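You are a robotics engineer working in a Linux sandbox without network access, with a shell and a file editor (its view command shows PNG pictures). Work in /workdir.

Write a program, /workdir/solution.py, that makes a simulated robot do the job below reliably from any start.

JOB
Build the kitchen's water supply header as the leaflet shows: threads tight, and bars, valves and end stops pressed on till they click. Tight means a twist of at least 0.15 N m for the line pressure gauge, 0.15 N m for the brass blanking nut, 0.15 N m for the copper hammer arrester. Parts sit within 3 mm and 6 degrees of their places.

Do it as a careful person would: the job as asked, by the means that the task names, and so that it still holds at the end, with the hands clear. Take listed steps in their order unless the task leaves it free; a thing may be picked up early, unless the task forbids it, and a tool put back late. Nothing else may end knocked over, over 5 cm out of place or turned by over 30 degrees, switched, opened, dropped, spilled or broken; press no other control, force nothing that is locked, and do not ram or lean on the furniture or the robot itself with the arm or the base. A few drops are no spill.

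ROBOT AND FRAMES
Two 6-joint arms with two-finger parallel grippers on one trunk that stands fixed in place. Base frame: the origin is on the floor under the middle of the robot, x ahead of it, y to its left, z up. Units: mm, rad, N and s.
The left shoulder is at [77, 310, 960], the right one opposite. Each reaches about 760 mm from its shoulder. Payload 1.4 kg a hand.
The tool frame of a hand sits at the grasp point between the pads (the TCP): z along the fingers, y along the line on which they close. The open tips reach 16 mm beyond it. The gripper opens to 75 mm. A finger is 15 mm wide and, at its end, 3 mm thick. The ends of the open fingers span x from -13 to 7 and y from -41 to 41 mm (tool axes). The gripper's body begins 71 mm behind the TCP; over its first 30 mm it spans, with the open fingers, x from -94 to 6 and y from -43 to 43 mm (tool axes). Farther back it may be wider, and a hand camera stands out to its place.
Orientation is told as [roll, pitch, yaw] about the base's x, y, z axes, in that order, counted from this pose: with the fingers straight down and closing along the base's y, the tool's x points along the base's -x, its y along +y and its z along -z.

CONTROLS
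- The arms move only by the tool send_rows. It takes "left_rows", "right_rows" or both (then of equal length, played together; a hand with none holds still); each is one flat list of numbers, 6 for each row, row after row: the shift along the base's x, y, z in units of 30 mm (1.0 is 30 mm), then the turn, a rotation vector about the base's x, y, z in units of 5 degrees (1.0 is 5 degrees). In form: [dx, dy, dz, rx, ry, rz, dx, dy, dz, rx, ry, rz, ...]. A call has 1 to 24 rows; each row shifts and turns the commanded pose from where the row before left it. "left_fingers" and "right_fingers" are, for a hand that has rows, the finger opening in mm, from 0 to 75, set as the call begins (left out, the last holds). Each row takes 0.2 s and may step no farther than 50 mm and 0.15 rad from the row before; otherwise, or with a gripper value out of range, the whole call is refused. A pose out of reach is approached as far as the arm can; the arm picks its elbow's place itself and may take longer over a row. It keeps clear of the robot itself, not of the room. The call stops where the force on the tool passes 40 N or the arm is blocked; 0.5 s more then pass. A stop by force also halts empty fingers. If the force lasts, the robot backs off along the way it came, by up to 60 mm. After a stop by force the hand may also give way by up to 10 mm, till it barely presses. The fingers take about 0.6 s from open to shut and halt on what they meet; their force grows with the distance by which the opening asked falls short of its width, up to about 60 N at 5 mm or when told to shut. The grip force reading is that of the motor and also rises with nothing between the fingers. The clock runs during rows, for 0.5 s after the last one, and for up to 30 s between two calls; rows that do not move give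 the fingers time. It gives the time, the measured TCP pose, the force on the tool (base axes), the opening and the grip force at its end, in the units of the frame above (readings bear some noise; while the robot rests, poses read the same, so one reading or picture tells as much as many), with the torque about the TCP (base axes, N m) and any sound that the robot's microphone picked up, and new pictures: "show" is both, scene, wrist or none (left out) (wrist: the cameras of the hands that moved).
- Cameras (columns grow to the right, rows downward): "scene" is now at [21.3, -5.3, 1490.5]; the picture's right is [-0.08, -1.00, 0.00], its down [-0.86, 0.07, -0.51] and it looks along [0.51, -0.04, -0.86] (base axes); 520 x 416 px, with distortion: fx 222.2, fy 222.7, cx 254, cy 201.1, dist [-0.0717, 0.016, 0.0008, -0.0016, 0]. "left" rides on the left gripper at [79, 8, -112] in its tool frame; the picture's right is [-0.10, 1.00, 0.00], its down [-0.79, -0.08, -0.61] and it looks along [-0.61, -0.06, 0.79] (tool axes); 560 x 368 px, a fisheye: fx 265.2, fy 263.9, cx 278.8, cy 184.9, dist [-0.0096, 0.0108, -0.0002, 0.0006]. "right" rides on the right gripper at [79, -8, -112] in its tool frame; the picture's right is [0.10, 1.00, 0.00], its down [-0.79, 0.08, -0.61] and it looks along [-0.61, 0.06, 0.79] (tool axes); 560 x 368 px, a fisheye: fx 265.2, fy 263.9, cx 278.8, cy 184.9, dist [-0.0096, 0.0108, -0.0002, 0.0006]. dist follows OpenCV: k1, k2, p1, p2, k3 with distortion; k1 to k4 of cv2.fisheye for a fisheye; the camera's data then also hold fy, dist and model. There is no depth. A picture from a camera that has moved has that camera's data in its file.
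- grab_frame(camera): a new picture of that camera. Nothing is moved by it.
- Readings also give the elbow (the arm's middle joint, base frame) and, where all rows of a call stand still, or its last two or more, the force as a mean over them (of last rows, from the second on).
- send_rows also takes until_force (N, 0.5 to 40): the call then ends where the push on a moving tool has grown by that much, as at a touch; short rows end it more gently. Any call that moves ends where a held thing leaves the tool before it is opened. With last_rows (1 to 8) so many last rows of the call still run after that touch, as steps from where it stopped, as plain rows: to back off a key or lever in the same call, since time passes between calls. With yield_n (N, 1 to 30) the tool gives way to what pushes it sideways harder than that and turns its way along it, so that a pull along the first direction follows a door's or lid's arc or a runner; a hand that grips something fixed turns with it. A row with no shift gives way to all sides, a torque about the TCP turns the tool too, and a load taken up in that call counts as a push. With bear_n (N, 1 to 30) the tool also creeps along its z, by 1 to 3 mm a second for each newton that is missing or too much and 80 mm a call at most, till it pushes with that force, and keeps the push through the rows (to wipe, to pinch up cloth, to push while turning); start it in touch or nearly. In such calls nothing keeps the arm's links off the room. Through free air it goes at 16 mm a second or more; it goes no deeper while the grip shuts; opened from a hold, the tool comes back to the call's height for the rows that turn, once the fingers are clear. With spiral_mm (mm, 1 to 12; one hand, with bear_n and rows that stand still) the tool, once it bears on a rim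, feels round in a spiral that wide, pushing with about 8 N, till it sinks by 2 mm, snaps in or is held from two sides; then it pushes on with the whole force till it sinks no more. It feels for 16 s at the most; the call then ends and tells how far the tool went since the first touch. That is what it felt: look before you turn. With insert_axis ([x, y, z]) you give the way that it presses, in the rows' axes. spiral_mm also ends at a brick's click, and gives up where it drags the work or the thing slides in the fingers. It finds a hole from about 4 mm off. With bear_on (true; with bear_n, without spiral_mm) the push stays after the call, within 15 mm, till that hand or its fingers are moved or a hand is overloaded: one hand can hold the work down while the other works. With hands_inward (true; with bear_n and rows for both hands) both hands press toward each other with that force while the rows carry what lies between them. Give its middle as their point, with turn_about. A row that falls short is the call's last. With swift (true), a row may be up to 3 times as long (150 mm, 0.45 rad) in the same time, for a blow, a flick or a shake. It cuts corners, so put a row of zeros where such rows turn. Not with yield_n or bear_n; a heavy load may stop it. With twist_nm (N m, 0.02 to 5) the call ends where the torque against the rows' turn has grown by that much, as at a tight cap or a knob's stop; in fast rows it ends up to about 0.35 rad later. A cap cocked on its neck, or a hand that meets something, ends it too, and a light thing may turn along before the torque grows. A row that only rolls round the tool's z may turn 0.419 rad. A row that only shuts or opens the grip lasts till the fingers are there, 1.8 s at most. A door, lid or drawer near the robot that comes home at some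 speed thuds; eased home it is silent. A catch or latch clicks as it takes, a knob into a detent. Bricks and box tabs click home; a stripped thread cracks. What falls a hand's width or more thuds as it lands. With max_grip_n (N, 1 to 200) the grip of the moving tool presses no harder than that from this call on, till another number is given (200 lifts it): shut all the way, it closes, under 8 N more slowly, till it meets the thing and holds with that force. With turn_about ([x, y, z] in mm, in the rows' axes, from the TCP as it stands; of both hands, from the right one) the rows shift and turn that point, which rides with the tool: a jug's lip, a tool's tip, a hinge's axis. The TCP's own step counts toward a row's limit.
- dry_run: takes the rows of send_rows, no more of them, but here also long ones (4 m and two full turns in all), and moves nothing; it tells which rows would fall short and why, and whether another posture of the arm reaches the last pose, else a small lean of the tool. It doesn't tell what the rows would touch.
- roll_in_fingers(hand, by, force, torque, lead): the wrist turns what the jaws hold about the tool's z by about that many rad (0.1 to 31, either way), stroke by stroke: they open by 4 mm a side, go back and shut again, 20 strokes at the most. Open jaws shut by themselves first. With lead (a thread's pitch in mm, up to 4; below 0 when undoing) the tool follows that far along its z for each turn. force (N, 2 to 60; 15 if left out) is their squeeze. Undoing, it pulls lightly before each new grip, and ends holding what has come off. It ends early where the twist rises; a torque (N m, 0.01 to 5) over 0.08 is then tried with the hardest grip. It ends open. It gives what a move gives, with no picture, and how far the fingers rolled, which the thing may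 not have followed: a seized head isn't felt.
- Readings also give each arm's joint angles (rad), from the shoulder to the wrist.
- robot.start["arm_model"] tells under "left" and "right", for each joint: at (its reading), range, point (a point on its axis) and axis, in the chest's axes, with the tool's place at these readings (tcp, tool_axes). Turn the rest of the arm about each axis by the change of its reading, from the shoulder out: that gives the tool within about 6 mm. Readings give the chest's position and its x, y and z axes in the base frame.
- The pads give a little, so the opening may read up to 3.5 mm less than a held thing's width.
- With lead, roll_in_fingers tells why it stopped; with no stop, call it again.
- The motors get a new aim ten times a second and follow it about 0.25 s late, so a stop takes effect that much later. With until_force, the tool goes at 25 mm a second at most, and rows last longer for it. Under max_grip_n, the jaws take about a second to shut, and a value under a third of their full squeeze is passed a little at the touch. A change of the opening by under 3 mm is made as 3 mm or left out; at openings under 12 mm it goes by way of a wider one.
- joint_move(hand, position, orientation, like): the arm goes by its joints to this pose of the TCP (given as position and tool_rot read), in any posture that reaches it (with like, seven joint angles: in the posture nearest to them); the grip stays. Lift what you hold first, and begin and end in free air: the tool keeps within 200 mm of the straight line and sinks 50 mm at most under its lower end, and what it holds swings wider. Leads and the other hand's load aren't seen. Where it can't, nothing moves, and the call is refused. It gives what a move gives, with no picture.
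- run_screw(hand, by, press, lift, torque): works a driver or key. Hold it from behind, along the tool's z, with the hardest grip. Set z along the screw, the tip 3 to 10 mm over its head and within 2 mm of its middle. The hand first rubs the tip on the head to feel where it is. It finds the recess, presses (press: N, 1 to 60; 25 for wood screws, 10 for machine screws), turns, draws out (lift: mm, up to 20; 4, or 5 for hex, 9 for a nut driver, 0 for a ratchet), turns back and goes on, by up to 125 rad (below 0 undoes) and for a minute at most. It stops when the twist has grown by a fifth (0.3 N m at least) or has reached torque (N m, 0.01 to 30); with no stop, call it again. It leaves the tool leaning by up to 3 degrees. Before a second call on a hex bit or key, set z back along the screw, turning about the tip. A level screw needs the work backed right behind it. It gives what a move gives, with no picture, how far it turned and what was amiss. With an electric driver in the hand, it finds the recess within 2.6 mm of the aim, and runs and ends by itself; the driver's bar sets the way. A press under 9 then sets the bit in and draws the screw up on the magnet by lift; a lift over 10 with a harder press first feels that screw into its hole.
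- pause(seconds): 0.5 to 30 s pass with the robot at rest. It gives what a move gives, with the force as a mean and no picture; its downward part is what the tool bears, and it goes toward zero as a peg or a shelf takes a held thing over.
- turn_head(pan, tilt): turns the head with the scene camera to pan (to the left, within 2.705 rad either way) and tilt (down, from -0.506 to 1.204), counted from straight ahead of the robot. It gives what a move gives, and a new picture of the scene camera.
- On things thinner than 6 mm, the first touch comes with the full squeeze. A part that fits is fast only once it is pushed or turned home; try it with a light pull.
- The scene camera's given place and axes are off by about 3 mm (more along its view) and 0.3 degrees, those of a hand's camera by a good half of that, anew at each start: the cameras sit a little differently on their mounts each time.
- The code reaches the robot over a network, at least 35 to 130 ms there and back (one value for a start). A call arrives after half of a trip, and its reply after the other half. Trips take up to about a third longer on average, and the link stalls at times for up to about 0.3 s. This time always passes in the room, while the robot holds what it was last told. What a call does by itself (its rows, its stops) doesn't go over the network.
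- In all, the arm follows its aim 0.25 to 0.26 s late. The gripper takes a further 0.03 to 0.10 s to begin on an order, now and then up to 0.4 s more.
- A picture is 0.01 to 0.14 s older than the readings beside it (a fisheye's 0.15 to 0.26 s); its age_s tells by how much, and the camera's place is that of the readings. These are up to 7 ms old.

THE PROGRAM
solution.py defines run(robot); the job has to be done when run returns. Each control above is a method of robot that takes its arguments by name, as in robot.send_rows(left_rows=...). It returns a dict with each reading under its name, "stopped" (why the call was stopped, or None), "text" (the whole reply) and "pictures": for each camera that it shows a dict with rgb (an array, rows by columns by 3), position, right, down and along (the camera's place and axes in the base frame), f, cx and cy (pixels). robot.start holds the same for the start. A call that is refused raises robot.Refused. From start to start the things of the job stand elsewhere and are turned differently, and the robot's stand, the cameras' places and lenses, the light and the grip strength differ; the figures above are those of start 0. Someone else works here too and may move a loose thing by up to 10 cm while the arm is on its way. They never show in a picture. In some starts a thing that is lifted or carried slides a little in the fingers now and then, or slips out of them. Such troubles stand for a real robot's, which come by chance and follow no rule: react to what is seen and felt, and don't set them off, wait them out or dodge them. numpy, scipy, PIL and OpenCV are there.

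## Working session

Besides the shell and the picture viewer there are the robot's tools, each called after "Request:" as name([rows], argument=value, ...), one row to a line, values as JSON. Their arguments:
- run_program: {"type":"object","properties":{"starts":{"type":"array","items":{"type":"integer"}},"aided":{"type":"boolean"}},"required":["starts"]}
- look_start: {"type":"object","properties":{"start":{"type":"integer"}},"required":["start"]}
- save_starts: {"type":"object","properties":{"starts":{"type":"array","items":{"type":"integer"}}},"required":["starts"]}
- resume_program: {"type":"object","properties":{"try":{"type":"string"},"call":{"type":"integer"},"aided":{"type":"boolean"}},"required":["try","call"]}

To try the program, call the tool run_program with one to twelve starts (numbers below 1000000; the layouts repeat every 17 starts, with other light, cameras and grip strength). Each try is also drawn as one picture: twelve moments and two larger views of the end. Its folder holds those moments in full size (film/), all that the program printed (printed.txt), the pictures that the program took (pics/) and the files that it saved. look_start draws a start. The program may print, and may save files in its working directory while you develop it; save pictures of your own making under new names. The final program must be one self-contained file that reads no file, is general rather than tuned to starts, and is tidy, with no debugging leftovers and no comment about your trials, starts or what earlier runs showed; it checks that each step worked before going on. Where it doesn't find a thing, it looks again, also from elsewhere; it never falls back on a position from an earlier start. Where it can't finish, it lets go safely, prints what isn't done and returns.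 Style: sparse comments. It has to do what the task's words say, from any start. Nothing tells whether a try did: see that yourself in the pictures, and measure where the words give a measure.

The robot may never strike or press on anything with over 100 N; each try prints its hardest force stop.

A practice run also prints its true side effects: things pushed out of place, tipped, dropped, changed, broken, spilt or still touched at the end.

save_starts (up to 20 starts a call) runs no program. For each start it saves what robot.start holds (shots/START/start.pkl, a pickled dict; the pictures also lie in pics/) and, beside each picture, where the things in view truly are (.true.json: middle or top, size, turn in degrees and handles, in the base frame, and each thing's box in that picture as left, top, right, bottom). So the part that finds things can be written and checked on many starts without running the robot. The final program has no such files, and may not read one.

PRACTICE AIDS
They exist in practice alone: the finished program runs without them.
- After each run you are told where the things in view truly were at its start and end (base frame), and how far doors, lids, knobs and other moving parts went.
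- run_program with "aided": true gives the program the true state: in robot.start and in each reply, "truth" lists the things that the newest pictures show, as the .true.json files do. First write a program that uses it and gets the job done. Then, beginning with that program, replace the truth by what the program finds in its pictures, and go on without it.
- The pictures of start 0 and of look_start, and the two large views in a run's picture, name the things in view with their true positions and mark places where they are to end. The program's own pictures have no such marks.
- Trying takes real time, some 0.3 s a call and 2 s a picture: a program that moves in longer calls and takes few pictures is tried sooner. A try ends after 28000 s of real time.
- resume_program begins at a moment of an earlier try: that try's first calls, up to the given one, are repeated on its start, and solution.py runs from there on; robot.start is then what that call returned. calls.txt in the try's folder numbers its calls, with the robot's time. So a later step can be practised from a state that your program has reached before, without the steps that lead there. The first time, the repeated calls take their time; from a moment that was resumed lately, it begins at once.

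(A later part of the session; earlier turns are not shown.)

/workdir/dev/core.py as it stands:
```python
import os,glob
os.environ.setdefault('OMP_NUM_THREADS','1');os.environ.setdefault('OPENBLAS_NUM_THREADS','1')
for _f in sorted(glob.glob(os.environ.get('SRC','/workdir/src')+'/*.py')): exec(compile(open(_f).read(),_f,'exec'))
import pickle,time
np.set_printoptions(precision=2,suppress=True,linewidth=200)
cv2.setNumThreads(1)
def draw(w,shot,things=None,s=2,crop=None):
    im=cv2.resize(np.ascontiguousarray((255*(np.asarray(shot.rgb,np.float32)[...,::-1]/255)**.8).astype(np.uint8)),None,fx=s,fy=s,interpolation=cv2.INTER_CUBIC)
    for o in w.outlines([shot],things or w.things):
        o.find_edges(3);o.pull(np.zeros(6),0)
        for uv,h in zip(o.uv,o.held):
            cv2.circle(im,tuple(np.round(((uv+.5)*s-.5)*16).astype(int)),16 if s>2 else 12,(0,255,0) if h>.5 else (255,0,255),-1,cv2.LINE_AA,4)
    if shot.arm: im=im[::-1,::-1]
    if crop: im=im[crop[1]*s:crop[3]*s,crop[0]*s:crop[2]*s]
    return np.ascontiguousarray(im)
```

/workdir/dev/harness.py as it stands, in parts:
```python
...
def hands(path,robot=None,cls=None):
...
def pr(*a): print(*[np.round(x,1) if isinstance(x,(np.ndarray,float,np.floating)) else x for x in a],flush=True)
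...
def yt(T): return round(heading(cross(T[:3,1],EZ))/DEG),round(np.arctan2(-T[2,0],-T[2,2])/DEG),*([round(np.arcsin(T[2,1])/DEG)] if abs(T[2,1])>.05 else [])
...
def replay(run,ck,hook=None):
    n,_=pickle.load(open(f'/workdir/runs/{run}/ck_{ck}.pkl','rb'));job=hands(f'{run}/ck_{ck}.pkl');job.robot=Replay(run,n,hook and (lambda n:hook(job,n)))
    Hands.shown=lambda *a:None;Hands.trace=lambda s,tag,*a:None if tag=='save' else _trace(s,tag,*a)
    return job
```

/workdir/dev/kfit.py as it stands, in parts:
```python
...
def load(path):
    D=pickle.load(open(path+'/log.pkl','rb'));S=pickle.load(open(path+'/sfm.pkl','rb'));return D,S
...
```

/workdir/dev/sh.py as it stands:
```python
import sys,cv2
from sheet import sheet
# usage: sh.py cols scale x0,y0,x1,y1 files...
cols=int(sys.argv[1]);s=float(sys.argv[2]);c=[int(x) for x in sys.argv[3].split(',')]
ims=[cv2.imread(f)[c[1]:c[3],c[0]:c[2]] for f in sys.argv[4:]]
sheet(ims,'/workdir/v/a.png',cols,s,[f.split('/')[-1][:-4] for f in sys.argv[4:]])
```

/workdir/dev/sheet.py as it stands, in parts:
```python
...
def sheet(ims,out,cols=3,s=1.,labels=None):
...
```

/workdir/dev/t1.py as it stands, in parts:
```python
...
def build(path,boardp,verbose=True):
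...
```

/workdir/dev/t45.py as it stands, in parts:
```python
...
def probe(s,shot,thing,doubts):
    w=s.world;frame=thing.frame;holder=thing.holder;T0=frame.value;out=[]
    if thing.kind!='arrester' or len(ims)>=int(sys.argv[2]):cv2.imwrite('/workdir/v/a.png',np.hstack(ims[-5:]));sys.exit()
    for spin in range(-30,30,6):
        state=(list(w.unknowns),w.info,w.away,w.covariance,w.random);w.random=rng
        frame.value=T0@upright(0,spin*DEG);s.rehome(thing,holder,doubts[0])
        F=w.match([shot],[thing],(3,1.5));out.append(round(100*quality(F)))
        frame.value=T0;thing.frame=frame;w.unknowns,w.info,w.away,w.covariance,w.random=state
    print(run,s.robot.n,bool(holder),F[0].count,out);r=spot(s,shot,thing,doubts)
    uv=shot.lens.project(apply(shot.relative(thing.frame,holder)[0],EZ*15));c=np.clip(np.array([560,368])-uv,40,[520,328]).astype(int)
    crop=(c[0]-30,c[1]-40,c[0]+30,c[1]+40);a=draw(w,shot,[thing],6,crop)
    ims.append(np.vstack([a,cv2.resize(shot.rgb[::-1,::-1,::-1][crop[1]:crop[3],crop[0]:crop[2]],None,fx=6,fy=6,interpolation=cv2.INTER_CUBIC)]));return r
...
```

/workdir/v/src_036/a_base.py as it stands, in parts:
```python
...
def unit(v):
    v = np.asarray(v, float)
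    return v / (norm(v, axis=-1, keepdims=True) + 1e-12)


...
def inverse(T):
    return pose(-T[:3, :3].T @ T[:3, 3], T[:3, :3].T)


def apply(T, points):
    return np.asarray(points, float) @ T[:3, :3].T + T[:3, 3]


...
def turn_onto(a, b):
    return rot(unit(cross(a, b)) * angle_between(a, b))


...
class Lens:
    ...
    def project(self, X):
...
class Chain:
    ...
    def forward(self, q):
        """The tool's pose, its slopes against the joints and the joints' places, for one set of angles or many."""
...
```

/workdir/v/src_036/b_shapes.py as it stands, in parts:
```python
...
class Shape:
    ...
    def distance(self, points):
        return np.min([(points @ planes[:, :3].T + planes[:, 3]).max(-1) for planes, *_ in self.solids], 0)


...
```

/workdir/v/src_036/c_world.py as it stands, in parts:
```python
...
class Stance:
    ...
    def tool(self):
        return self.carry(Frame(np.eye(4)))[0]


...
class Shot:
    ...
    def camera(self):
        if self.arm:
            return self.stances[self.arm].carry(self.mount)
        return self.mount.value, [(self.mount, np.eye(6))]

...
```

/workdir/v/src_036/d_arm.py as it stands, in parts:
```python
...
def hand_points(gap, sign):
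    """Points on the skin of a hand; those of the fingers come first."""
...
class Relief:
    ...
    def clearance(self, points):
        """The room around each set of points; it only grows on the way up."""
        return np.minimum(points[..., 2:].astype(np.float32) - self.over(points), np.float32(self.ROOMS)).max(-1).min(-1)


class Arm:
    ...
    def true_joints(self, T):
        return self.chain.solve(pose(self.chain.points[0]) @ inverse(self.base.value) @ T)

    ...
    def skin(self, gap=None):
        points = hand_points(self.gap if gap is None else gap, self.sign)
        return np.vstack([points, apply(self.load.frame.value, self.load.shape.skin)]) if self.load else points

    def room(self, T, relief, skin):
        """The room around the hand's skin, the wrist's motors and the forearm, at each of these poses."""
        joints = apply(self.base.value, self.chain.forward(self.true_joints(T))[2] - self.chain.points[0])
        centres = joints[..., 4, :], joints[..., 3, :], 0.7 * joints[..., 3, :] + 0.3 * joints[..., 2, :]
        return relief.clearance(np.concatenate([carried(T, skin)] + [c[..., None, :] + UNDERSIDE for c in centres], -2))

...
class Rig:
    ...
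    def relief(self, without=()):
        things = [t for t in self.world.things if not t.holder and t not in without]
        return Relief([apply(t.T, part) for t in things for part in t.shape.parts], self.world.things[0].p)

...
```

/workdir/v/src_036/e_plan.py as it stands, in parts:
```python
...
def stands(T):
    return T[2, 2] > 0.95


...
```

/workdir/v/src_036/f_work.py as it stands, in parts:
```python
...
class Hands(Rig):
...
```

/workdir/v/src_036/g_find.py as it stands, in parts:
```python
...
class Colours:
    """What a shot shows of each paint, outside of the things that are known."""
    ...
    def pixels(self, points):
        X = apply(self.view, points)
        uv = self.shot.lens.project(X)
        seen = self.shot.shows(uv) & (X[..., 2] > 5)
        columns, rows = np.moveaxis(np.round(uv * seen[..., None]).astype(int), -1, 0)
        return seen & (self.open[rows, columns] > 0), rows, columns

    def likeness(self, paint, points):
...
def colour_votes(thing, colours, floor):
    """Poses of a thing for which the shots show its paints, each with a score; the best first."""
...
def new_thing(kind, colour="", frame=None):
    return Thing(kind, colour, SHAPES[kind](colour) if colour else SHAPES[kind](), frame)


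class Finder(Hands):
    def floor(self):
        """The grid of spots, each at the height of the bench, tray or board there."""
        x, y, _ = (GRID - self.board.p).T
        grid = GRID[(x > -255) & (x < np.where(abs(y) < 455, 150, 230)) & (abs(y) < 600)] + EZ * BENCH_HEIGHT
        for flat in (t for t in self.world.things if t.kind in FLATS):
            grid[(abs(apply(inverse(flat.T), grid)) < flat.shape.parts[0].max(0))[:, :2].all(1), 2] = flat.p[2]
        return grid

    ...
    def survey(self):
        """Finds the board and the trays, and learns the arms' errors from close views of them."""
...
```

```bash
cd /workdir/runs; grep -h -o -E "\['[^h][^]]*\]" 02[5-9]_*/log.txt 03*/log.txt | sed -E 's/[0-9]+/N/g' | sort | uniq -c | sort -rn | head -20; grep -c "leant\|struck\|hit" 02[5-9]_*/log.txt 03*/log.txt | grep -v ":0"; cd ../dev; cat > t48.py <<'E'
from harness import *
def hook(job,n):
    if n in (947,951,976,980):
        a=job.left;T=a.T;R=job.relief()
        J=apply(a.base.value, a.chain.forward(a.true_joints(T))[2] - a.chain.points[0]);pr(n,T[:3,3],yt(T),a.true_joints(T)/DEG);pr(J)
        pr('room',a.room(T,R,a.skin()[FINGER_POINTS:]),[R.clearance(c+UNDERSIDE) for c in (J[4],J[3],.7*J[3]+.3*J[2])])
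        for t in job.world.things:
            if t.kind in FLATS:continue
            P=apply(t.T,t.shape.corners)
            d=[norm(P-j,axis=1).min() for j in (J[3],J[4],J[5])]
            if min(d)<90:pr(t.name,t.p,np.array(d),P[norm(P-J[3],axis=1).argmin()]-J[3],P[norm(P-J[4],axis=1).argmin()]-J[4])
        t=[t for t in job.world.things if t.kind=='stop' and not stands(t.T)][0];pr('stop',apply(inverse(T)@t.T,t.shape.middle),(inverse(T)@t.T)[:3,2])
    if n>980:sys.exit()
job=replay('036_start154','14',hook);job.build()
E
grep -n "checkpoint 1[45]" ../runs/036_start154/log.txt; python3 t48.py | grep -v "^  #\|^LEG" | cut -c1-200
```

```text
    133 ['stops so far: N']
     28 ['the left forearm leant on something, up to N N']
      6 ['stops so far: N', 'stopped in row N (left hand): the arm was blocked; the commanded pose is now the measured one']
      1 ['left hand out of reach, approached as far as the arm can: row N (row N: joint N at its end (N is at the shoulder); short by N.N mm and N.N rad)']
027_start94/log.txt:23
036_start154/log.txt:5
511:== checkpoint 14 at call 877 t=1536.8 cpu 132
532:== checkpoint 15 at call 910 t=1602.3 cpu 138
the stop isn't where it was
stopped in row 6 (left hand): the held thing left the tool; the commanded pose is now the measured one
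the stop isn't in the fingers
947 [365.7  44.7 765.5] (60, -28) [22.7 49.2 98.1 35.8 61.6 81.5]
[[  53.1  301.3  920.1]
 [  70.8  293.6  961.3]
 [ 252.4  216.2 1136.8]
 [ 423.8  145.8  965.6]
 [ 457.7  132.2  890.1]
 [ 413.7  132.7  860.5]]
room 6.0 [np.float32(6.9505005), np.float32(24.0), np.float32(24.0)]
blue valve [490.5  87.8 794. ] [136.4  57.   70. ] [  56.2  -50.7 -113.5] [ 25.2 -34.3 -38. ]
blue pipe [491.1  87.8 830.3] [101.3  50.6  82. ] [ 61.8 -53.  -60.2] [ 29.8 -37.9  15.3]
stop [ 5.9  9.6 18.6] [-0.9 -0.  -0.5]
951 [361.8  46.4 827.3] (60, -28) [22.6 40.6 96.9 46.4 61.7 81.5]
[[  53.1  301.3  920.1]
 [  70.8  293.6  961.3]
 [ 226.1  227.1 1164.3]
 [ 422.   146.4 1027.4]
 [ 455.1  133.3  951.4]
 [ 410.8  133.9  922.3]]
room 15.0 [np.float32(15.036011), np.float32(24.0), np.float32(24.0)]
blue pipe [491.1  87.8 830.3] [147.6  68.4  86.8] [  63.5  -53.6 -122. ] [ 30.5 -40.4 -46. ]
stop [-23.6   6.1  73.1] [-0.9 -0.  -0.5]
something is in the way at the stop
the stop sits badly in the fingers
976 [ 389.7 -120.6  774.3] (-1, 15, -10) [49.3 63.2 56.6 44.  93.8 48.9]
[[  53.2  301.2  919.8]
 [  65.6  286.1  960.9]
 [ 217.3  107.2 1082.1]
 [ 376.5  -76.5 1014.8]
 [ 415.7 -120.8  955.3]
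 [ 399.9  -97.9  910.2]]
room 16.0 [np.float32(24.0), np.float32(24.0), np.float32(24.0)]
stop [ 4.5  1.5 22.2] [ 1.   0.  -0.3]
980 [ 391.5 -121.9  822.6] (-1, 15, -10) [49.3 60.2 51.4 51.9 94.3 48.9]
[[  53.2  301.2  919.8]
 [  65.6  286.1  960.9]
 [ 212.7  112.2 1094.5]
 [ 376.2  -77.3 1062.9]
 [ 415.6 -121.9 1003.8]
 [ 400.2  -99.1  958.5]]
room 24.0 [np.float32(24.0), np.float32(24.0), np.float32(24.0)]
stop [18.8 10.8 67.5] [ 1.   0.  -0.3]
something is in the way at the stop
```

```bash
cd /workdir/dev; cat core.py | head -60; cat > t49.py <<'E'
from harness import *
import sys
from sheet import sheet
ims=[]
def show(job,shot,arm,crop=None,sc=5):
    a=arm;T=shot.stances[a].tool();q=a.true_joints(T);_,Jm,P=a.chain.forward(q);P=apply(a.base.value,P-a.chain.points[0]);ax=Jm[3:].T
    V=inverse(shot.camera()[0]);im=cv2.resize(shot.rgb[...,::-1],None,fx=sc,fy=sc,interpolation=cv2.INTER_CUBIC)
    im=np.clip((im/255.)**.6*255,0,255).astype(np.uint8)
    def pts(X,col,r=2):
        uv=(shot.lens.project(apply(V,X))+.5)*sc
        for u in uv:cv2.circle(im,tuple(int(x) for x in u),r,col,-1)
        return uv
    u=pts(P[2:],(0,0,255),5)
    out=unit((P[4]-P[3])@ax[4]*ax[4]);pr(P,ax[4],out)
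    F=turn_onto(EZ,out)
    for d,c in((0,(0,255,0)),(45,(0,255,255))):pts(P[4]+out*d+RING@F.T*29,c)
    F=turn_onto(EZ,ax[3])
    for d in(-35,35):pts(P[3]+ax[3]*d+RING@F.T*29,(255,255,0))
    pts(apply(T,hand_points(a.gap,a.sign)),(255,0,255))
    c=u[1:].mean(0).astype(int);h=crop
    im=np.pad(im,((h,h),(h,h),(0,0)));ims.append(im[c[1]:c[1]+2*h,c[0]:c[0]+2*h])
job=replay('036_start159','05')
sh=Rig.shoot
def shoot(s,arm):
    shot=sh(s,arm)
    if s.robot.n in(515,518,521):show(s,shot,s.right if arm is s.left else s.left,350)
    if s.robot.n>=521:sheet(ims,'/workdir/v/a.png',3,1,['']*3);sys.exit()
    return shot
Rig.shoot=shoot;job.build()
E
python3 t49.py | grep -v "^  #\|^LEG" | cut -c1-200
```

```text
import os,glob
os.environ.setdefault('OMP_NUM_THREADS','1');os.environ.setdefault('OPENBLAS_NUM_THREADS','1')
for _f in sorted(glob.glob(os.environ.get('SRC','/workdir/src')+'/*.py')): exec(compile(open(_f).read(),_f,'exec'))
import pickle,time
np.set_printoptions(precision=2,suppress=True,linewidth=200)
cv2.setNumThreads(1)
def draw(w,shot,things=None,s=2,crop=None):
    im=cv2.resize(np.ascontiguousarray((255*(np.asarray(shot.rgb,np.float32)[...,::-1]/255)**.8).astype(np.uint8)),None,fx=s,fy=s,interpolation=cv2.INTER_CUBIC)
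    for o in w.outlines([shot],things or w.things):
        o.find_edges(3);o.pull(np.zeros(6),0)
        for uv,h in zip(o.uv,o.held):
            cv2.circle(im,tuple(np.round(((uv+.5)*s-.5)*16).astype(int)),16 if s>2 else 12,(0,255,0) if h>.5 else (255,0,255),-1,cv2.LINE_AA,4)
    if shot.arm: im=im[::-1,::-1]
    if crop: im=im[crop[1]*s:crop[3]*s,crop[0]*s:crop[2]*s]
    return np.ascontiguousarray(im)
the blue valve can't be made out in the fingers
the blue valve didn't stay where it was put
the blue valve hasn't clicked
[[  74.1 -301.9  912.9]
 [  90.  -313.2  954.1]
 [  96.2 -320.7 1217.8]
 [ 304.6 -462.6 1208.9]
 [ 341.7 -487.  1137.8]
 [ 312.1 -464.7 1099.9]] [-0.8  0.6 -0.1] [ 0.8 -0.6  0.1]
the blue valve has to be taken another way
[[  56.9  296.   917.5]
 [  73.   307.   958.6]
 [  95.3  323.6 1221.1]
 [ 305.2  462.7 1208.1]
 [ 342.8  487.1 1137.1]
 [ 313.   465.3 1099.1]] [0.8 0.6 0.1] [0.8 0.6 0.1]
the blue valve has to be taken another way
[[  74.1 -301.9  912.8]
 [  89.9 -313.2  953.9]
 [  97.8 -321.9 1217.7]
 [ 305.8 -464.3 1209. ]
 [ 343.1 -489.  1138.1]
 [ 313.8 -466.6 1100.1]] [-0.8  0.6 -0.1] [ 0.8 -0.6  0.1]
```

View /workdir/v/a.png

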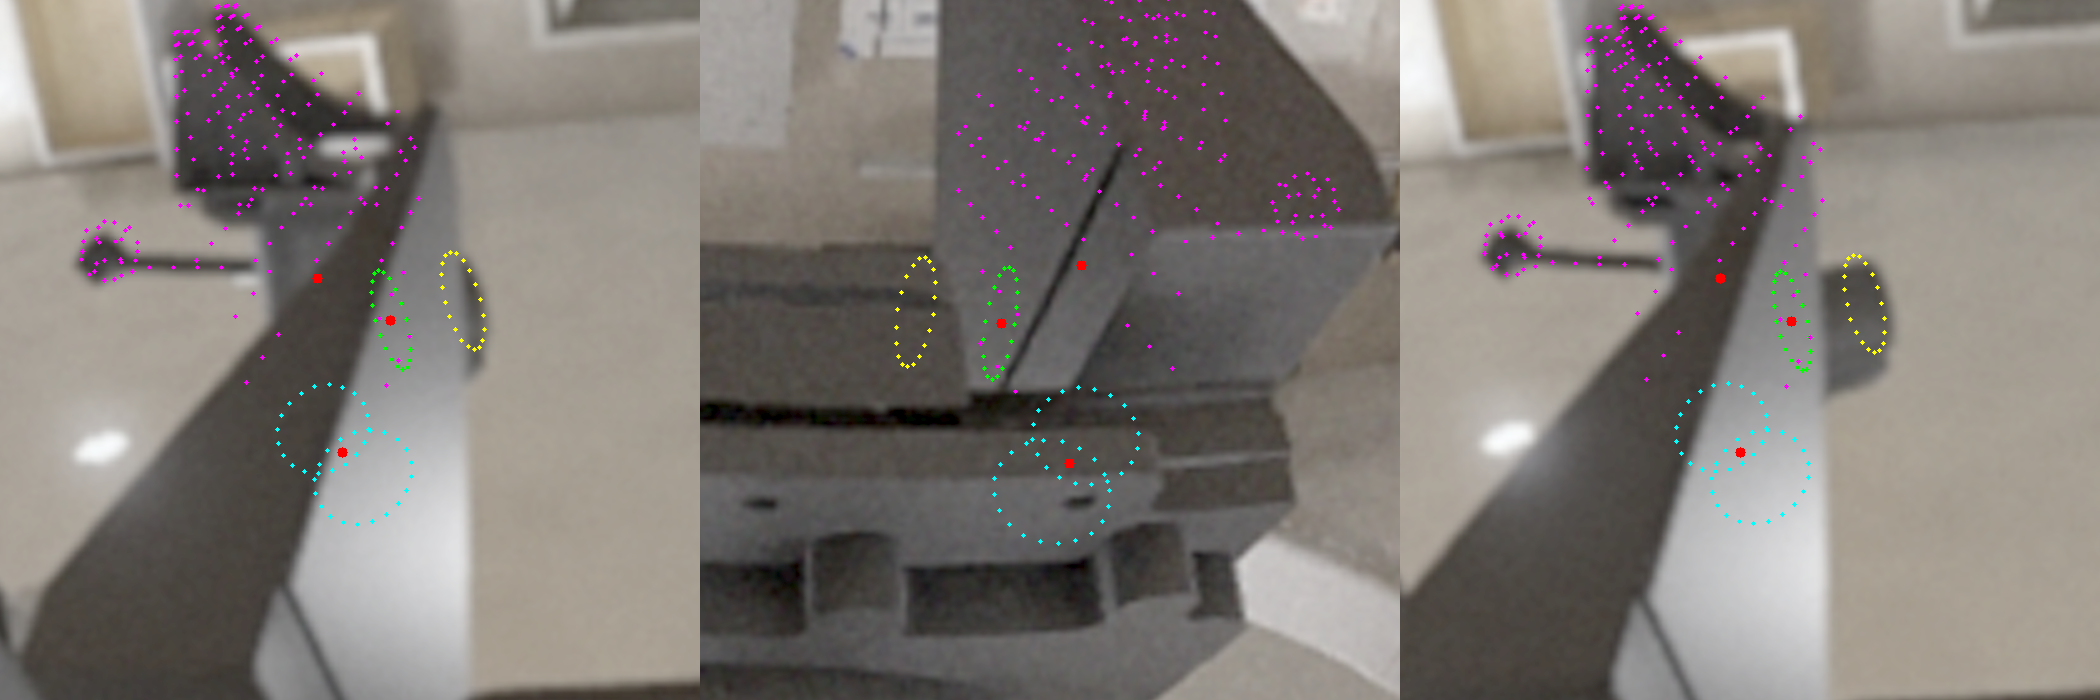

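```bash
cd /workdir/dev; cat > t48.py <<'E'
from harness import *
def hook(job,n):
    if n in (976,979):
        a=job.left;T=a.T;R=job.relief()
        P=apply(T,a.skin())
        for t in job.world.things:
            d=t.shape.distance(apply(inverse(t.T),P))
            if d.min()<25:
                pr(n,t.name,t.p,d.min(),a.skin()[d.argmin()],P[d.argmin()])
                Q=apply(inverse(T)@t.T,t.shape.corners)
                if t.kind=='gauge':pr(Q[Q[:,0]>-112])
    if n>980:sys.exit()
job=replay('036_start154','15',hook);job.build()
E
python3 t48.py | grep -v "^  #\|^LEG" | cut -c1-200; cd ..; python3 dev/sh.py 2 0.9 0,0,1120,736 runs/036_start154/ov_0975_left.jpg runs/036_start154/ov_0984_left.jpg
```

```text
stopped in row 6 (left hand): the held thing left the tool; the commanded pose is now the measured one
the stop isn't in the fingers
something is in the way at the stop
the stop sits badly in the fingers
976 board [540.   -3.  757.6] 23.6 [-23.   25.6  -5. ] [411.2 -94.1 780.6]
976 gauge [489.1 -92.7 793.7] 6.1 [-84.   17.6 -52. ] [458.5 -92.8 841.9]
[[ -88.5   30.6   -2.6]
 [ -90.9   16.7    0.4]
 [-104.1   12.3    4.6]
 [ -99.3   40.2   -1.5]
 [ -92.    28.3  -16.1]
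 [ -94.4   14.3  -13. ]
 [-107.5   10.    -8.8]
 [-102.8   37.9  -15. ]
 [-100.9   28.9  -13.9]
 [ -99.6   27.2  -13.9]
 [ -98.8   25.3  -13.8]
 [ -98.6   23.2  -13.5]
 [ -99.    21.2  -13. ]
 [-100.1   19.4  -12.4]
 [-101.6   18.1  -11.8]
 [-103.5   17.4  -11.2]
 [-105.6   17.3  -10.6]
 [-107.6   17.8  -10.2]
 [-109.4   19.   -10. ]
 [-110.7   20.6   -9.9]
 [-111.5   22.6  -10. ]
 [-111.7   24.7  -10.3]
 [-111.3   26.7  -10.8]
 [-110.2   28.4  -11.4]
 [-108.7   29.7  -12. ]
 [-106.8   30.5  -12.7]
 [-104.7   30.6  -13.2]
 [-102.7   30.   -13.6]
 [-104.2   26.6  -26.6]
 [-102.9   25.   -26.6]
 [-102.    23.   -26.5]
 [-101.9   21.   -26.2]
 [-102.3   18.9  -25.7]
 [-103.4   17.2  -25.1]
 [-104.9   15.9  -24.5]
 [-106.8   15.1  -23.9]
 [-108.9   15.   -23.3]
 [-110.9   15.6  -22.9]
 [-111.9   27.5  -24.7]
 [-110.1   28.3  -25.3]
 [-108.    28.4  -25.9]
 [-106.    27.8  -26.3]
 [ -93.1   39.7  -31.7]
 [ -88.2   33.7  -32. ]
 [ -85.3   26.6  -31.5]
 [ -84.6   19.   -30.3]
 [ -86.3   11.7  -28.6]
 [ -90.1    5.3  -26.5]
 [ -95.7    0.6  -24.2]
 [-102.6   -2.1  -21.9]
 [-110.    -2.5  -20. ]
 [-106.8   45.8  -29.3]
 [ -99.6   43.8  -30.8]
 [ -98.3   36.2  -51.5]
 [ -93.3   30.2  -51.7]
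 [ -90.4   23.1  -51.2]
 [ -89.7   15.5  -50.1]
 [ -91.4    8.2  -48.4]
 [ -95.2    1.9  -46.2]
 [-100.8   -2.9  -43.9]
 [-107.7   -5.6  -41.7]
 [-112.    42.4  -49. ]
 [-104.7   40.4  -50.6]
 [ -99.7   34.4  -50.8]
 [ -95.3   29.1  -51. ]
 [ -92.7   22.7  -50.6]
 [ -92.    15.8  -49.5]
 [ -93.5    9.2  -48. ]
 [ -97.     3.4  -46.1]
 [-102.1   -0.8  -44. ]
 [-108.3   -3.3  -42. ]
 [-105.5   38.2  -50. ]
 [ -99.8   34.4  -51. ]
 [ -95.4   29.   -51.2]
 [ -92.7   22.6  -50.8]
 [ -92.1   15.8  -49.7]
 [ -93.6    9.1  -48.2]
 [ -97.     3.4  -46.2]
 [-102.1   -0.9  -44.2]
 [-108.3   -3.3  -42.1]
 [-105.6   38.2  -50.2]]
976 stop [ 403.9 -123.3  751.5] 4.7 [ 7.  17.6 16. ] [ 387.2 -106.1  754.4]
979 board [540.   -3.  757.6] 23.5 [-23.   25.6  -5. ] [411.3 -94.1 780. ]
979 gauge [489.1 -92.7 793.7] 6.0 [-84.   17.6 -52. ] [458.6 -93.2 841.3]
[[ -88.5   30.6   -3.2]
 [ -91.    16.6   -0.2]
 [-104.1   12.3    4. ]
 [ -99.3   40.2   -2. ]
 [ -92.    28.3  -16.7]
 [ -94.5   14.3  -13.7]
 [-107.6   10.    -9.5]
 [-102.8   37.9  -15.5]
 [-101.    28.9  -14.4]
 [ -99.6   27.3  -14.5]
 [ -98.8   25.3  -14.4]
 [ -98.7   23.2  -14.1]
 [ -99.1   21.2  -13.6]
 [-100.2   19.4  -13. ]
 [-101.7   18.1  -12.4]
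 [-103.6   17.4  -11.8]
 [-105.7   17.3  -11.3]
 [-107.7   17.8  -10.8]
 [-109.5   19.   -10.6]
 [-110.8   20.6  -10.5]
 [-111.6   22.6  -10.6]
 [-111.8   24.7  -10.9]
 [-111.3   26.7  -11.4]
 [-110.3   28.5  -12. ]
 [-108.7   29.8  -12.6]
 [-106.8   30.5  -13.2]
 [-104.8   30.6  -13.7]
 [-102.8   30.1  -14.2]
 [-104.3   26.8  -27.1]
 [-102.9   25.1  -27.2]
 [-102.1   23.2  -27.1]
 [-101.9   21.1  -26.8]
 [-102.4   19.   -26.3]
 [-103.5   17.3  -25.7]
 [-105.    16.   -25.1]
 [-106.9   15.2  -24.5]
 [-109.    15.1  -24. ]
 [-111.    15.7  -23.5]
 [-110.1   28.4  -25.9]
 [-108.1   28.5  -26.5]
 [-106.1   27.9  -26.9]
 [ -93.2   39.8  -32.2]
 [ -88.3   33.8  -32.5]
 [ -85.4   26.7  -32. ]
 [ -84.7   19.1  -30.9]
 [ -86.4   11.8  -29.3]
 [ -90.2    5.4  -27.2]
 [ -95.8    0.7  -24.9]
 [-102.7   -2.   -22.7]
 [-110.2   -2.4  -20.7]
 [-106.9   46.   -29.7]
 [ -99.6   44.   -31.3]
 [ -98.3   36.4  -52. ]
 [ -93.4   30.5  -52.3]
 [ -90.5   23.4  -51.8]
 [ -89.8   15.8  -50.7]
 [ -91.5    8.4  -49. ]
 [ -95.3    2.1  -47. ]
 [-101.    -2.7  -44.7]
 [-107.8   -5.4  -42.4]
 [-104.7   40.6  -51. ]
 [ -99.8   34.7  -51.3]
 [ -95.4   29.3  -51.6]
 [ -92.7   22.9  -51.2]
 [ -92.1   16.   -50.1]
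 [ -93.7    9.4  -48.6]
 [ -97.1    3.7  -46.8]
 [-102.2   -0.6  -44.7]
 [-108.4   -3.1  -42.7]
 [-105.6   38.5  -50.5]
 [ -99.9   34.7  -51.5]
 [ -95.4   29.3  -51.7]
 [ -92.8   22.9  -51.3]
 [ -92.2   16.   -50.3]
 [ -93.7    9.4  -48.8]
 [ -97.2    3.6  -46.9]
 [-102.2   -0.7  -44.9]
 [-108.5   -3.1  -42.9]
 [-105.7   38.4  -50.6]]
979 stop [ 403.9 -123.3  751.5] 4.8 [ 7.  17.6 16. ] [ 387.3 -105.9  753.7]
something is in the way at the stop
```

View /workdir/v/a.png

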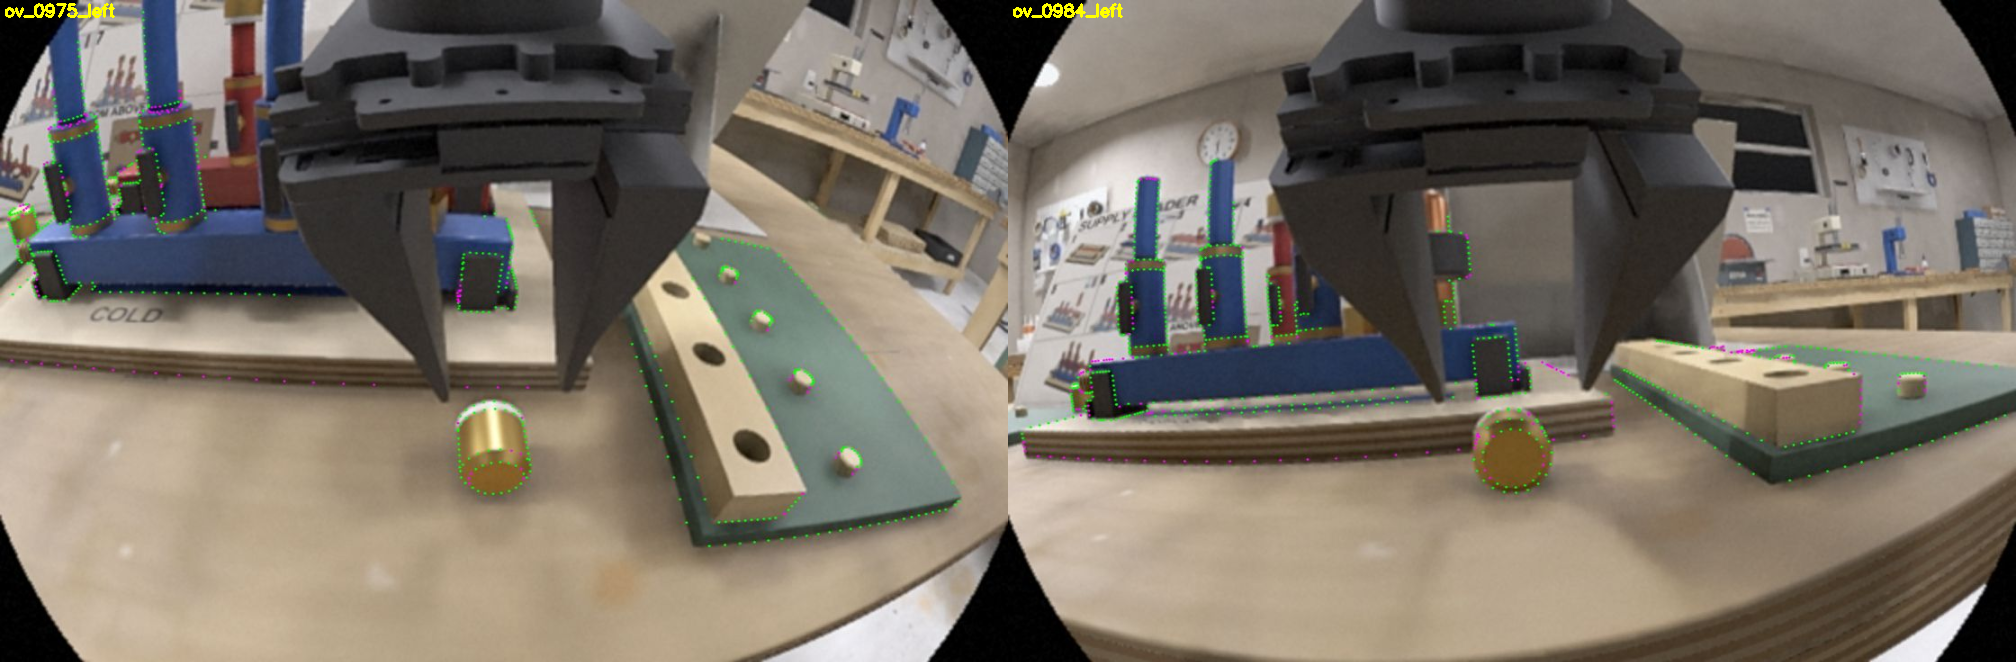

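```bash
cd /workdir/dev; grep -n -B40 -A4 "be found\")" ../runs/036_start154/log.txt | cut -c1-330;  grep -n -A12 "checkpoint 02" ../runs/036_start154/log.txt | cut -c1-200
```

```text
1-  #3 t=5.0 flat board [74, 13, 13]
2-  #3 t=5.0 flat tray [68, 39, 33]
3-  #3 t=5.0 flat tray [19, 69, 15]
4-board 74; tray 65; red bar 67; arrester 71; stop 65; stop 68; stop 66; stop 66; stop 67; tray 71; blue bar 64; red valve 71; blue valve 71; blue valve 71; red valve 75; blue valve 73; red pipe 63; blue pipe 65; blue pipe 66; red pipe 64; blue pipe 68;   #49 t=79.0 examine gauge [ 356.9 -368.7  766.2] [0.1 1.  0.1] 10 16 -13 0
5-  #49 t=79.0 examine gauge [ 355.7 -285.6  782. ] [ 0.4 -0.8 -0.4] 21 23 -6 0
6-  #53 t=89.8 examine gauge [ 572.7 -377.8  797.4] [-0. -0. -1.] 13 24 -6 0
7-  #53 t=89.8 examine gauge [ 510.  -384.6  779.2] [ 0.1  1.  -0.2] 7 20 -8 0
8-  #57 t=99.5 examine gauge [ 354.  -370.7  768.4] [ 0.2  1.  -0.1] 11 25 -2 0
9-  #57 t=99.5 examine gauge [ 370.3 -358.3  763.3] [0.9 0.3 0.2] 21 7 -12 0
10-  #63 t=116.6 examine gauge [ 367.7 -277.7  759. ] [-0.3 -0.9  0.4] 15 12 -12 0
11-  #63 t=116.6 examine gauge [ 341.6 -296.5  757.8] [ 0.3 -0.8  0.6] 14 18 -8 0
12-  #79 t=152.4 examine gauge [ 558.6 -384.9  775. ] [ 0.1  1.  -0.1] 2 18 -8 0
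13-  #79 t=152.4 examine gauge [ 608.1 -258.9  776. ] [-0.9 -0.5 -0.2] 12 17 -13 0
14-  #84 t=169.8 examine gauge [ 249.4 -241.   766.7] [ 1.  -0.   0.1] 7 9 -33 0
15-  #84 t=169.8 examine gauge [ 244.7 -251.7  752.2] [ 1.  -0.   0.3] 3 7 -35 0
16-  #89 t=184.6 examine gauge [ 499.1 -364.9  781.7] [ 0.1  0.9 -0.3] 10 20 -8 0
17-  #89 t=184.6 examine gauge [ 481.9 -233.6  765.1] [ 0.3 -1.   0.1] 6 18 -12 0
18-  #102 t=215.1 examine gauge [670.  164.4 752.4] [-0.5 -0.8  0.3] 10 25 -6 0
19-  #102 t=215.1 examine gauge [636.2 187.3 750.1] [0.7 0.  0.7] 2 21 -13 0
20-  #106 t=222.8 examine gauge [625.  152.8 742.9] [0.7 0.  0.7] 10 23 -7 0
21-  #106 t=222.8 examine gauge [675.8 192.3 747.3] [-0.6  0.6  0.6] 16 23 -7 0
22-  #110 t=232.0 examine gauge [658.9 342.9 766.4] [ 0.7  0.7 -0.1] 21 31 3 0
23-  #110 t=232.0 examine gauge [701.9 384.4 753.7] [-0.7 -0.5  0.5] 5 28 -1 0
24-  #123 t=260.2 examine gauge [ 376.6 -342.4  770.1] [-0.9 -0.5 -0. ] 2 14 -12 0
25-  #123 t=260.2 examine gauge [ 377.5 -372.1  759.4] [-0.9  0.4  0.1] 4 18 -8 0
26-  #127 t=271.9 examine gauge [ 367.  -338.9  758.3] [-0.7 -0.6  0.4] 1 13 -19 0
27-  #127 t=271.9 examine gauge [ 275.4 -372.   755.4] [0.4 0.8 0.3] 10 7 -36 0
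28-  #132 t=283.6 examine gauge [698.2 356.2 784.6] [-0.7  0.2 -0.7] 10 43 22 0
29-  #132 t=283.6 examine gauge [693.9 390.8 755.5] [-0.4 -0.8  0.4] 9 27 -4 0
30-  #145 t=314.4 examine gauge [ 596.3 -324.3  777.4] [-1.  -0.1 -0.2] 8 18 -9 0
31-  #145 t=314.4 examine gauge [ 572.5 -385.2  766.7] [-0.3  0.9  0.2] 5 18 -11 0
32-  #149 t=326.8 examine gauge [ 322.1 -484.6  754.8] [-0.7 -0.6  0.4] 5 5 -44 0
33-  #149 t=326.8 examine gauge [ 319.1 -446.2  754.5] [-0.9  0.   0.3] 15 8 -34 0
34-  #153 t=341.0 examine gauge [ 247.1 -526.   755.2] [ 1.  -0.   0.2] 13 11 -27 0
35-  #153 t=341.0 examine gauge [ 251.6 -506.4  764.2] [ 1.   0.3 -0. ] 15 6 -40 0
36:!! #153 t=341.0 Trouble("the gauge can't be found")
37-the gauge can't be found
38-  #160 t=361.6 examine nut [402.2  58.5 739.4] [-0.  0.  1.] 7 61 44 6
39-== checkpoint stock at call 160 t=361.6 cpu 82
40-LEG red bar left True 0.3 h [-30.   0.  41.] from (71, 40) to (-20, 40) [590.   -2.9 765.7] [ 0. -0.  1.]
200:== checkpoint 02 at call 408 t=748.9 cpu 91
201-  #414 t=764.9 examine gauge [ 560.3 -314.6  773.3] [0.2 1.  0.1] 10 17 -13 0
202-  #414 t=764.9 examine gauge [ 528.2 -254.   757. ] [-0.1 -0.8  0.6] 7 17 -11 0
203-  #419 t=778.0 examine gauge [378.8 314.6 749.3] [-0. -0.  1.] 26 76 49 0
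204-LEG gauge left True 0.4 h [ 0.  0. 39.] from (-71, 35) to (-30, 35) [489.3 -92.  793.2] [-0. -0.  1.]
205-  #422 look gauge q [69, 68, 69] [378.7 314.5 749.4] [-0.   0.1 30.4]
206-  #428 look gauge q [68, 64, 68] [489.  -92.7 812.7] [ 0.6 -0.6 70.9] inhand [ 0.3  1.  38.4] (-102, 35)
207-  #431 t=806.3 lower gauge 0 [0. 0. 0.] [-0.  -0.2  6.4 -0.1  0.2  1.6]
208-  #432 look gauge q [63, 65, 65] [489.3 -92.2 798.7] [  0.5  -0.  132.1] inhand [ 1.1  0.2 38.5] (-162, 36)
209-  #432 t=806.3 lower gauge 0 [0. 0. 0.] [ 0.1 -0.1  5.4 -0.2  0.5 62.5]
210-  #434 look gauge q [69, 68, 62] [489.3 -92.8 798.3] [ 0.3 -0.4 72.8] inhand [ 1.2  0.2 38.5] (-163, 37)
211-  #437 t=813.8 stroke gauge right [ 0.  0. 39.] 120.0 75
212-  #440 look gauge q [70, 61, 69] [489.2 -92.2 798.4] [ 0.3  0.1 72.2]
```

```bash
cd /workdir/dev; cat > t50.py <<'E'
from harness import *
from sheet import sheet
import sys
class R0(Replay):
    def __init__(s,run):
        s.f=open(f'/workdir/runs/{run}/calls.pkl','rb');s.t=0;s.hook=None;s.truth=None
        s.n,_,_,r=pickle.load(s.f)
        for p in r['pictures'].values():p['rgb']=cv2.imdecode(p.pop('png'),1)
        s.start=r
def surveyed(run):
    path=f'/workdir/v/survey_{run}.pkl'
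    if not os.path.exists(path):
        Hands.trace=lambda *a:None
        job=Job(R0(run));shots=job.survey();job.robot=None
        Shot.__getstate__=lambda s:{**s.__dict__,'blurs':{}}
        pickle.dump((job,shots),open(path,'wb'))
    return pickle.load(open(path,'rb'))
if __name__=='__main__':
    job,shots=surveyed('036_start154');g=new_thing('gauge')
    cols=[Colours(s,job.world) for s in shots];floor=job.floor()
    votes=colour_votes(g,cols,floor);seen=[]
    for s,n,T in votes:
        m=apply(T,g.shape.middle)
        if all(norm(m-x)>30 for x in seen):seen.append(m);pr(round(s,2),s*100,n,m)
        if len(seen)>12:break
    P=np.array([378.8,314.6,790]);ims=[]
    for s,c in zip(shots,cols):
        ok,r,k=c.pixels(P)
        if r:
            for p in('white','black'):c.likeness(PAINT[p],P)
            im=np.vstack([s.rgb[...,::-1],np.dstack([c.maps[PAINT['white']]*255,c.open*60,c.maps[PAINT['black']]*255]).astype(np.uint8)]);cv2.circle(im,(int(k),int(r)),4,(0,0,255));ims.append(cv2.resize(im,(560,736)))
    sheet(ims[:4],'/workdir/v/a.png',4,.9,['']*4)
E
python3 t50.py | cut -c1-200
```

```text
0.6 60.8 3 [ 347.5 -342.2  771.7]
0.6 56.5 6 [ 512.1 -368.7  773.3]
0.5 54.4 20 [ 360.  -314.2  773.3]
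0.5 52.6 9 [377.2 302.5 771.9]
0.5 51.9 20 [360.  370.8 773.4]
0.5 51.2 15 [407.5 332.2 771.9]
0.5 49.6 10 [ 462.9 -363.7  773.3]
0.5 47.8 1 [ 440.5 -280.   771.7]
0.5 47.6 18 [482.9 373.7 773.4]
0.5 47.2 18 [ 467.9 -251.3  773.3]
0.5 46.6 18 [ 407.9 -241.3  773.3]
0.5 46.2 25 [560.  370.  772.9]
0.5 45.8 7 [355.  280.5 771.9]
```

View /workdir/v/a.png

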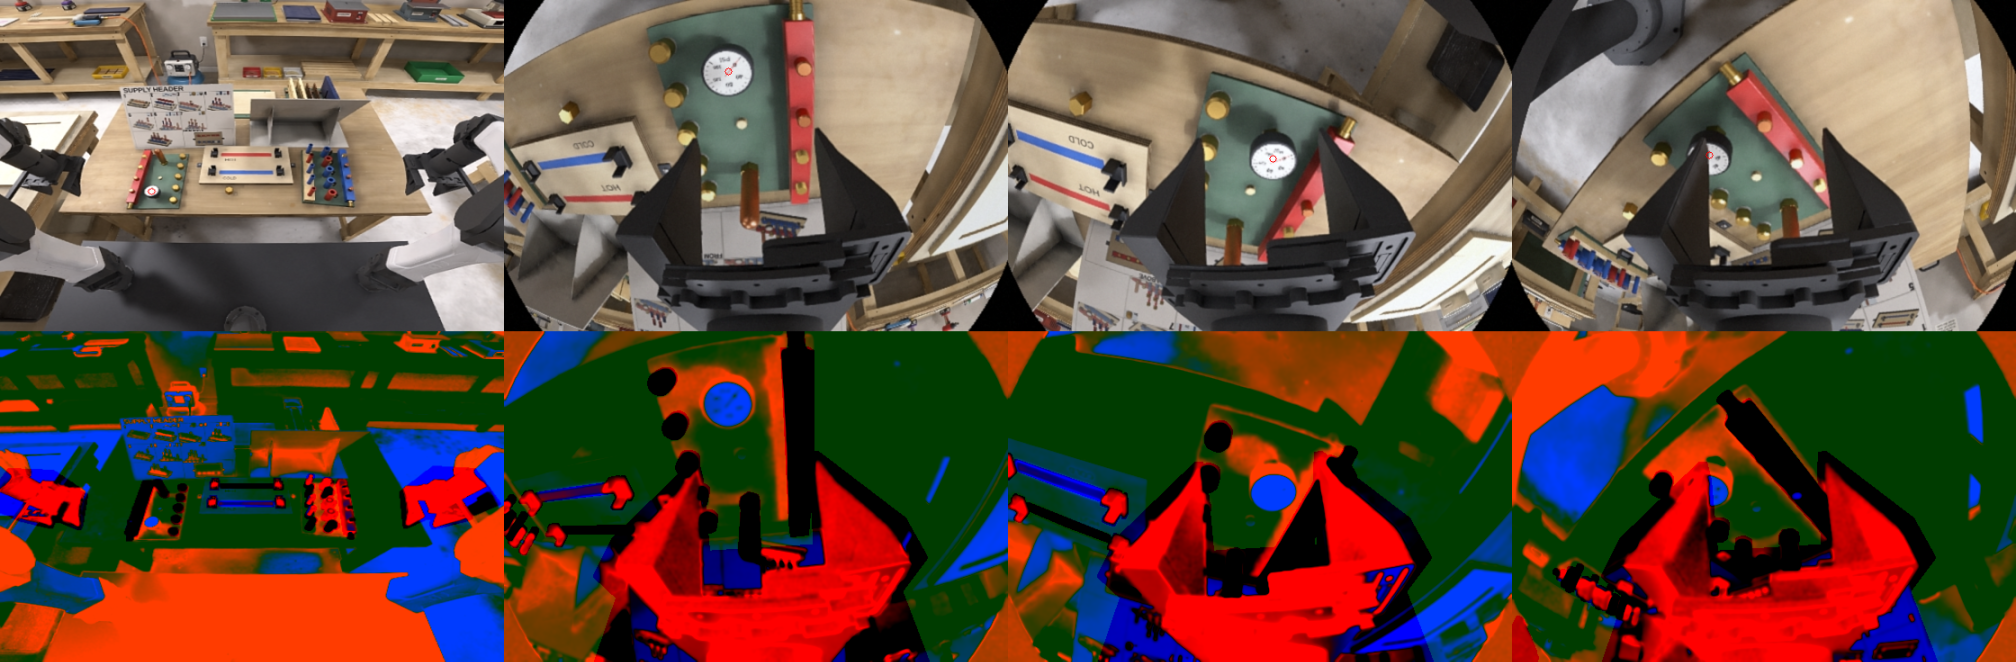

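```bash
cd /workdir/dev; df -h /workdir | tail -1; cat > t51.py <<'E'
from t50 import *
runs=sorted(r for r in os.listdir('/workdir/runs') if r[:3] in('027','030','031','035','036'))
for r in runs[int(sys.argv[1])::2]:
    try:surveyed(r)
    except Exception as e:print(r,repr(e))
E
(python3 t51.py 0 & python3 t51.py 1; wait) 2>&1 | cut -c1-200; ls ../v/survey_* | wc -l; du -sh ../v
```

```text
/dev/vda        252G  5.8G   76G   8% /
027_start85 FileNotFoundError(2, 'No such file or directory')
027_start88 FileNotFoundError(2, 'No such file or directory')
027_start91 FileNotFoundError(2, 'No such file or directory')
027_start97 FileNotFoundError(2, 'No such file or directory')
030_start102 FileNotFoundError(2, 'No such file or directory')
030_start111 FileNotFoundError(2, 'No such file or directory')
030_start116 FileNotFoundError(2, 'No such file or directory')
030_start21 FileNotFoundError(2, 'No such file or directory')
031_start119 FileNotFoundError(2, 'No such file or directory')
031_start123 FileNotFoundError(2, 'No such file or directory')
031_start125 FileNotFoundError(2, 'No such file or directory')
031_start131 FileNotFoundError(2, 'No such file or directory')
027_start86 FileNotFoundError(2, 'No such file or directory')
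027_start94 FileNotFoundError(2, 'No such file or directory')
030_start108 FileNotFoundError(2, 'No such file or directory')
030_start114 FileNotFoundError(2, 'No such file or directory')
030_start19 FileNotFoundError(2, 'No such file or directory')
030_start22 FileNotFoundError(2, 'No such file or directory')
031_start121 FileNotFoundError(2, 'No such file or directory')
031_start124 FileNotFoundError(2, 'No such file or directory')
031_start128 FileNotFoundError(2, 'No such file or directory')
031_start133 FileNotFoundError(2, 'No such file or directory')
18
288M	../v
```

```bash
cd /workdir; ls runs/*/calls.pkl | tr '\n' ' '; ls runs/031_start119 | grep -v "ov_" | tr '\n' ' '; cd dev; cat > t52.py <<'E'
from t50 import *
for f in sorted(glob.glob('/workdir/v/survey_*'))[int(sys.argv[1])::2]:
    run=f[18:-4];job,shots=surveyed(run);ref=hands(run+'/ck_stock.pkl')
    cols=[Colours(s,job.world) for s in shots];floor=job.floor();out=[]
    for kind in sys.argv[2:]:
        g=new_thing(kind);true=[apply(t.T,t.shape.middle) for t in ref.world.things if t.kind==kind] or [np.array([378.8,314.6,773])]
        res=[]
        for cs in(cols,cols[:1]):
            votes=colour_votes(g,cs,floor);d=np.array([norm((apply(T,g.shape.middle)-true[0])[:2]) for _,_,T in votes]);s=np.array([v[0] for v in votes])
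            res+=[round(100*s[d<15].max(initial=0)),round(100*s[d>35].max(initial=0))]
        out+=[kind,true[0][:2].round(),res]
    pr(run,*out)
E
(python3 t52.py 0 gauge nut & python3 t52.py 1 gauge nut; wait) 2>&1 | cut -c1-200
```

```text
runs/006_start3/calls.pkl runs/007_start3/calls.pkl runs/008_start3/calls.pkl runs/009_start3/calls.pkl runs/009_start8/calls.pkl runs/010_start3/calls.pkl runs/011_start3/calls.pkl runs/012_start3/calls.pkl runs/013_start3/calls.pkl runs/014_start3/calls.pkl runs/015_start3/calls.pkl runs/016_start3/calls.pkl runs/017_start3/calls.pkl runs/018_start3/calls.pkl runs/019_start3/calls.pkl runs/020_start3/calls.pkl runs/021_start23/calls.pkl runs/021_start26/calls.pkl runs/021_start27/calls.pkl runs/021_start29/calls.pkl runs/021_start31/calls.pkl runs/022_start40/calls.pkl runs/022_start43/calls.pkl runs/022_start46/calls.pkl runs/022_start48/calls.pkl runs/023_start48/calls.pkl runs/024_start52/calls.pkl runs/024_start57/calls.pkl runs/024_start63/calls.pkl runs/025_start74/calls.pkl runs/025_start80/calls.pkl runs/026_start74/calls.pkl runs/027_start90/calls.pkl runs/027_start99/calls.pkl runs/028_start85/calls.pkl runs/028_start94/calls.pkl runs/028_start97/calls.pkl runs/028_start99/calls.pkl runs/029_start3/calls.pkl runs/032_start125/calls.pkl runs/033_start128/calls.pkl runs/034_start131/calls.pkl runs/035_start136/calls.pkl runs/035_start140/calls.pkl runs/035_start141/calls.pkl runs/035_start142/calls.pkl runs/035_start145/calls.pkl runs/035_start146/calls.pkl runs/035_start148/calls.pkl runs/035_start150/calls.pkl runs/036_start154/calls.pkl runs/036_start155/calls.pkl runs/036_start157/calls.pkl runs/036_start158/calls.pkl runs/036_start159/calls.pkl runs/036_start163/calls.pkl runs/036_start165/calls.pkl runs/036_start166/calls.pkl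 calls.txt ck_00.pkl ck_01.pkl ck_02.pkl ck_03.pkl ck_04.pkl ck_05.pkl ck_06.pkl ck_07.pkl ck_08.pkl ck_09.pkl ck_10.pkl ck_11.pkl ck_12.pkl ck_13.pkl ck_14.pkl ck_15.pkl ck_16.pkl ck_17.pkl ck_18.pkl ck_19.pkl ck_stock.pkl film.png log.txt printed.txt solution.py 027_start99 gauge [452. 124.] [62, 54, 62, 60] nut [650. 237.] [81, 79, 62, 64]
027_start90 gauge [379. 254.] [75, 59, 64, 57] nut [625. 548.] [76, 66, 62, 37]
035_start140 gauge [522. 434.] [68, 54, 59, 59] nut [409.  80.] [82, 88, 65, 66]
035_start136 gauge [370. 136.] [66, 53, 67, 62] nut [597. 192.] [79, 37, 63, 47]
035_start142 gauge [407. 176.] [72, 57, 67, 60] nut [428.  69.] [78, 54, 62, 38]
035_start141 gauge [376. 259.] [74, 54, 64, 55] nut [621. 553.] [78, 67, 63, 58]
035_start146 gauge [364. 174.] [71, 53, 67, 62] nut [595. 544.] [84, 34, 66, 37]
035_start145 gauge [421. 492.] [77, 60, 56, 62] nut [420. 131.] [82, 60, 66, 42]
035_start150 gauge [454. 122.] [66, 59, 62, 56] nut [652. 235.] [79, 79, 61, 67]
035_start148 gauge [443. 152.] [75, 61, 63, 57] nut [550. 292.] [81, 45, 59, 18]
036_start155 gauge [356. 139.] [75, 64, 67, 58] nut [418. 523.] [79, 29, 67, 19]
036_start154 gauge [379. 315.] [53, 61, 52, 59] nut [402.  58.] [74, 43, 63, 26]
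036_start158 gauge [378. 253.] [76, 55, 65, 58] nut [626. 546.] [79, 66, 67, 55]
036_start157 gauge [518. 434.] [67, 67, 57, 56] nut [406.  79.] [83, 88, 61, 67]
036_start163 gauge [372. 173.] [74, 60, 67, 57] nut [603. 544.] [81, 34, 65, 24]
036_start159 gauge [407. 179.] [74, 59, 67, 58] nut [429.  72.] [80, 46, 65, 56]
036_start165 gauge [442. 152.] [72, 59, 63, 57] nut [549. 293.] [82, 47, 62, 22]
036_start166 gauge [399. 138.] [66, 58, 66, 59] nut [428. 540.] [85, 42, 65, 41]
```

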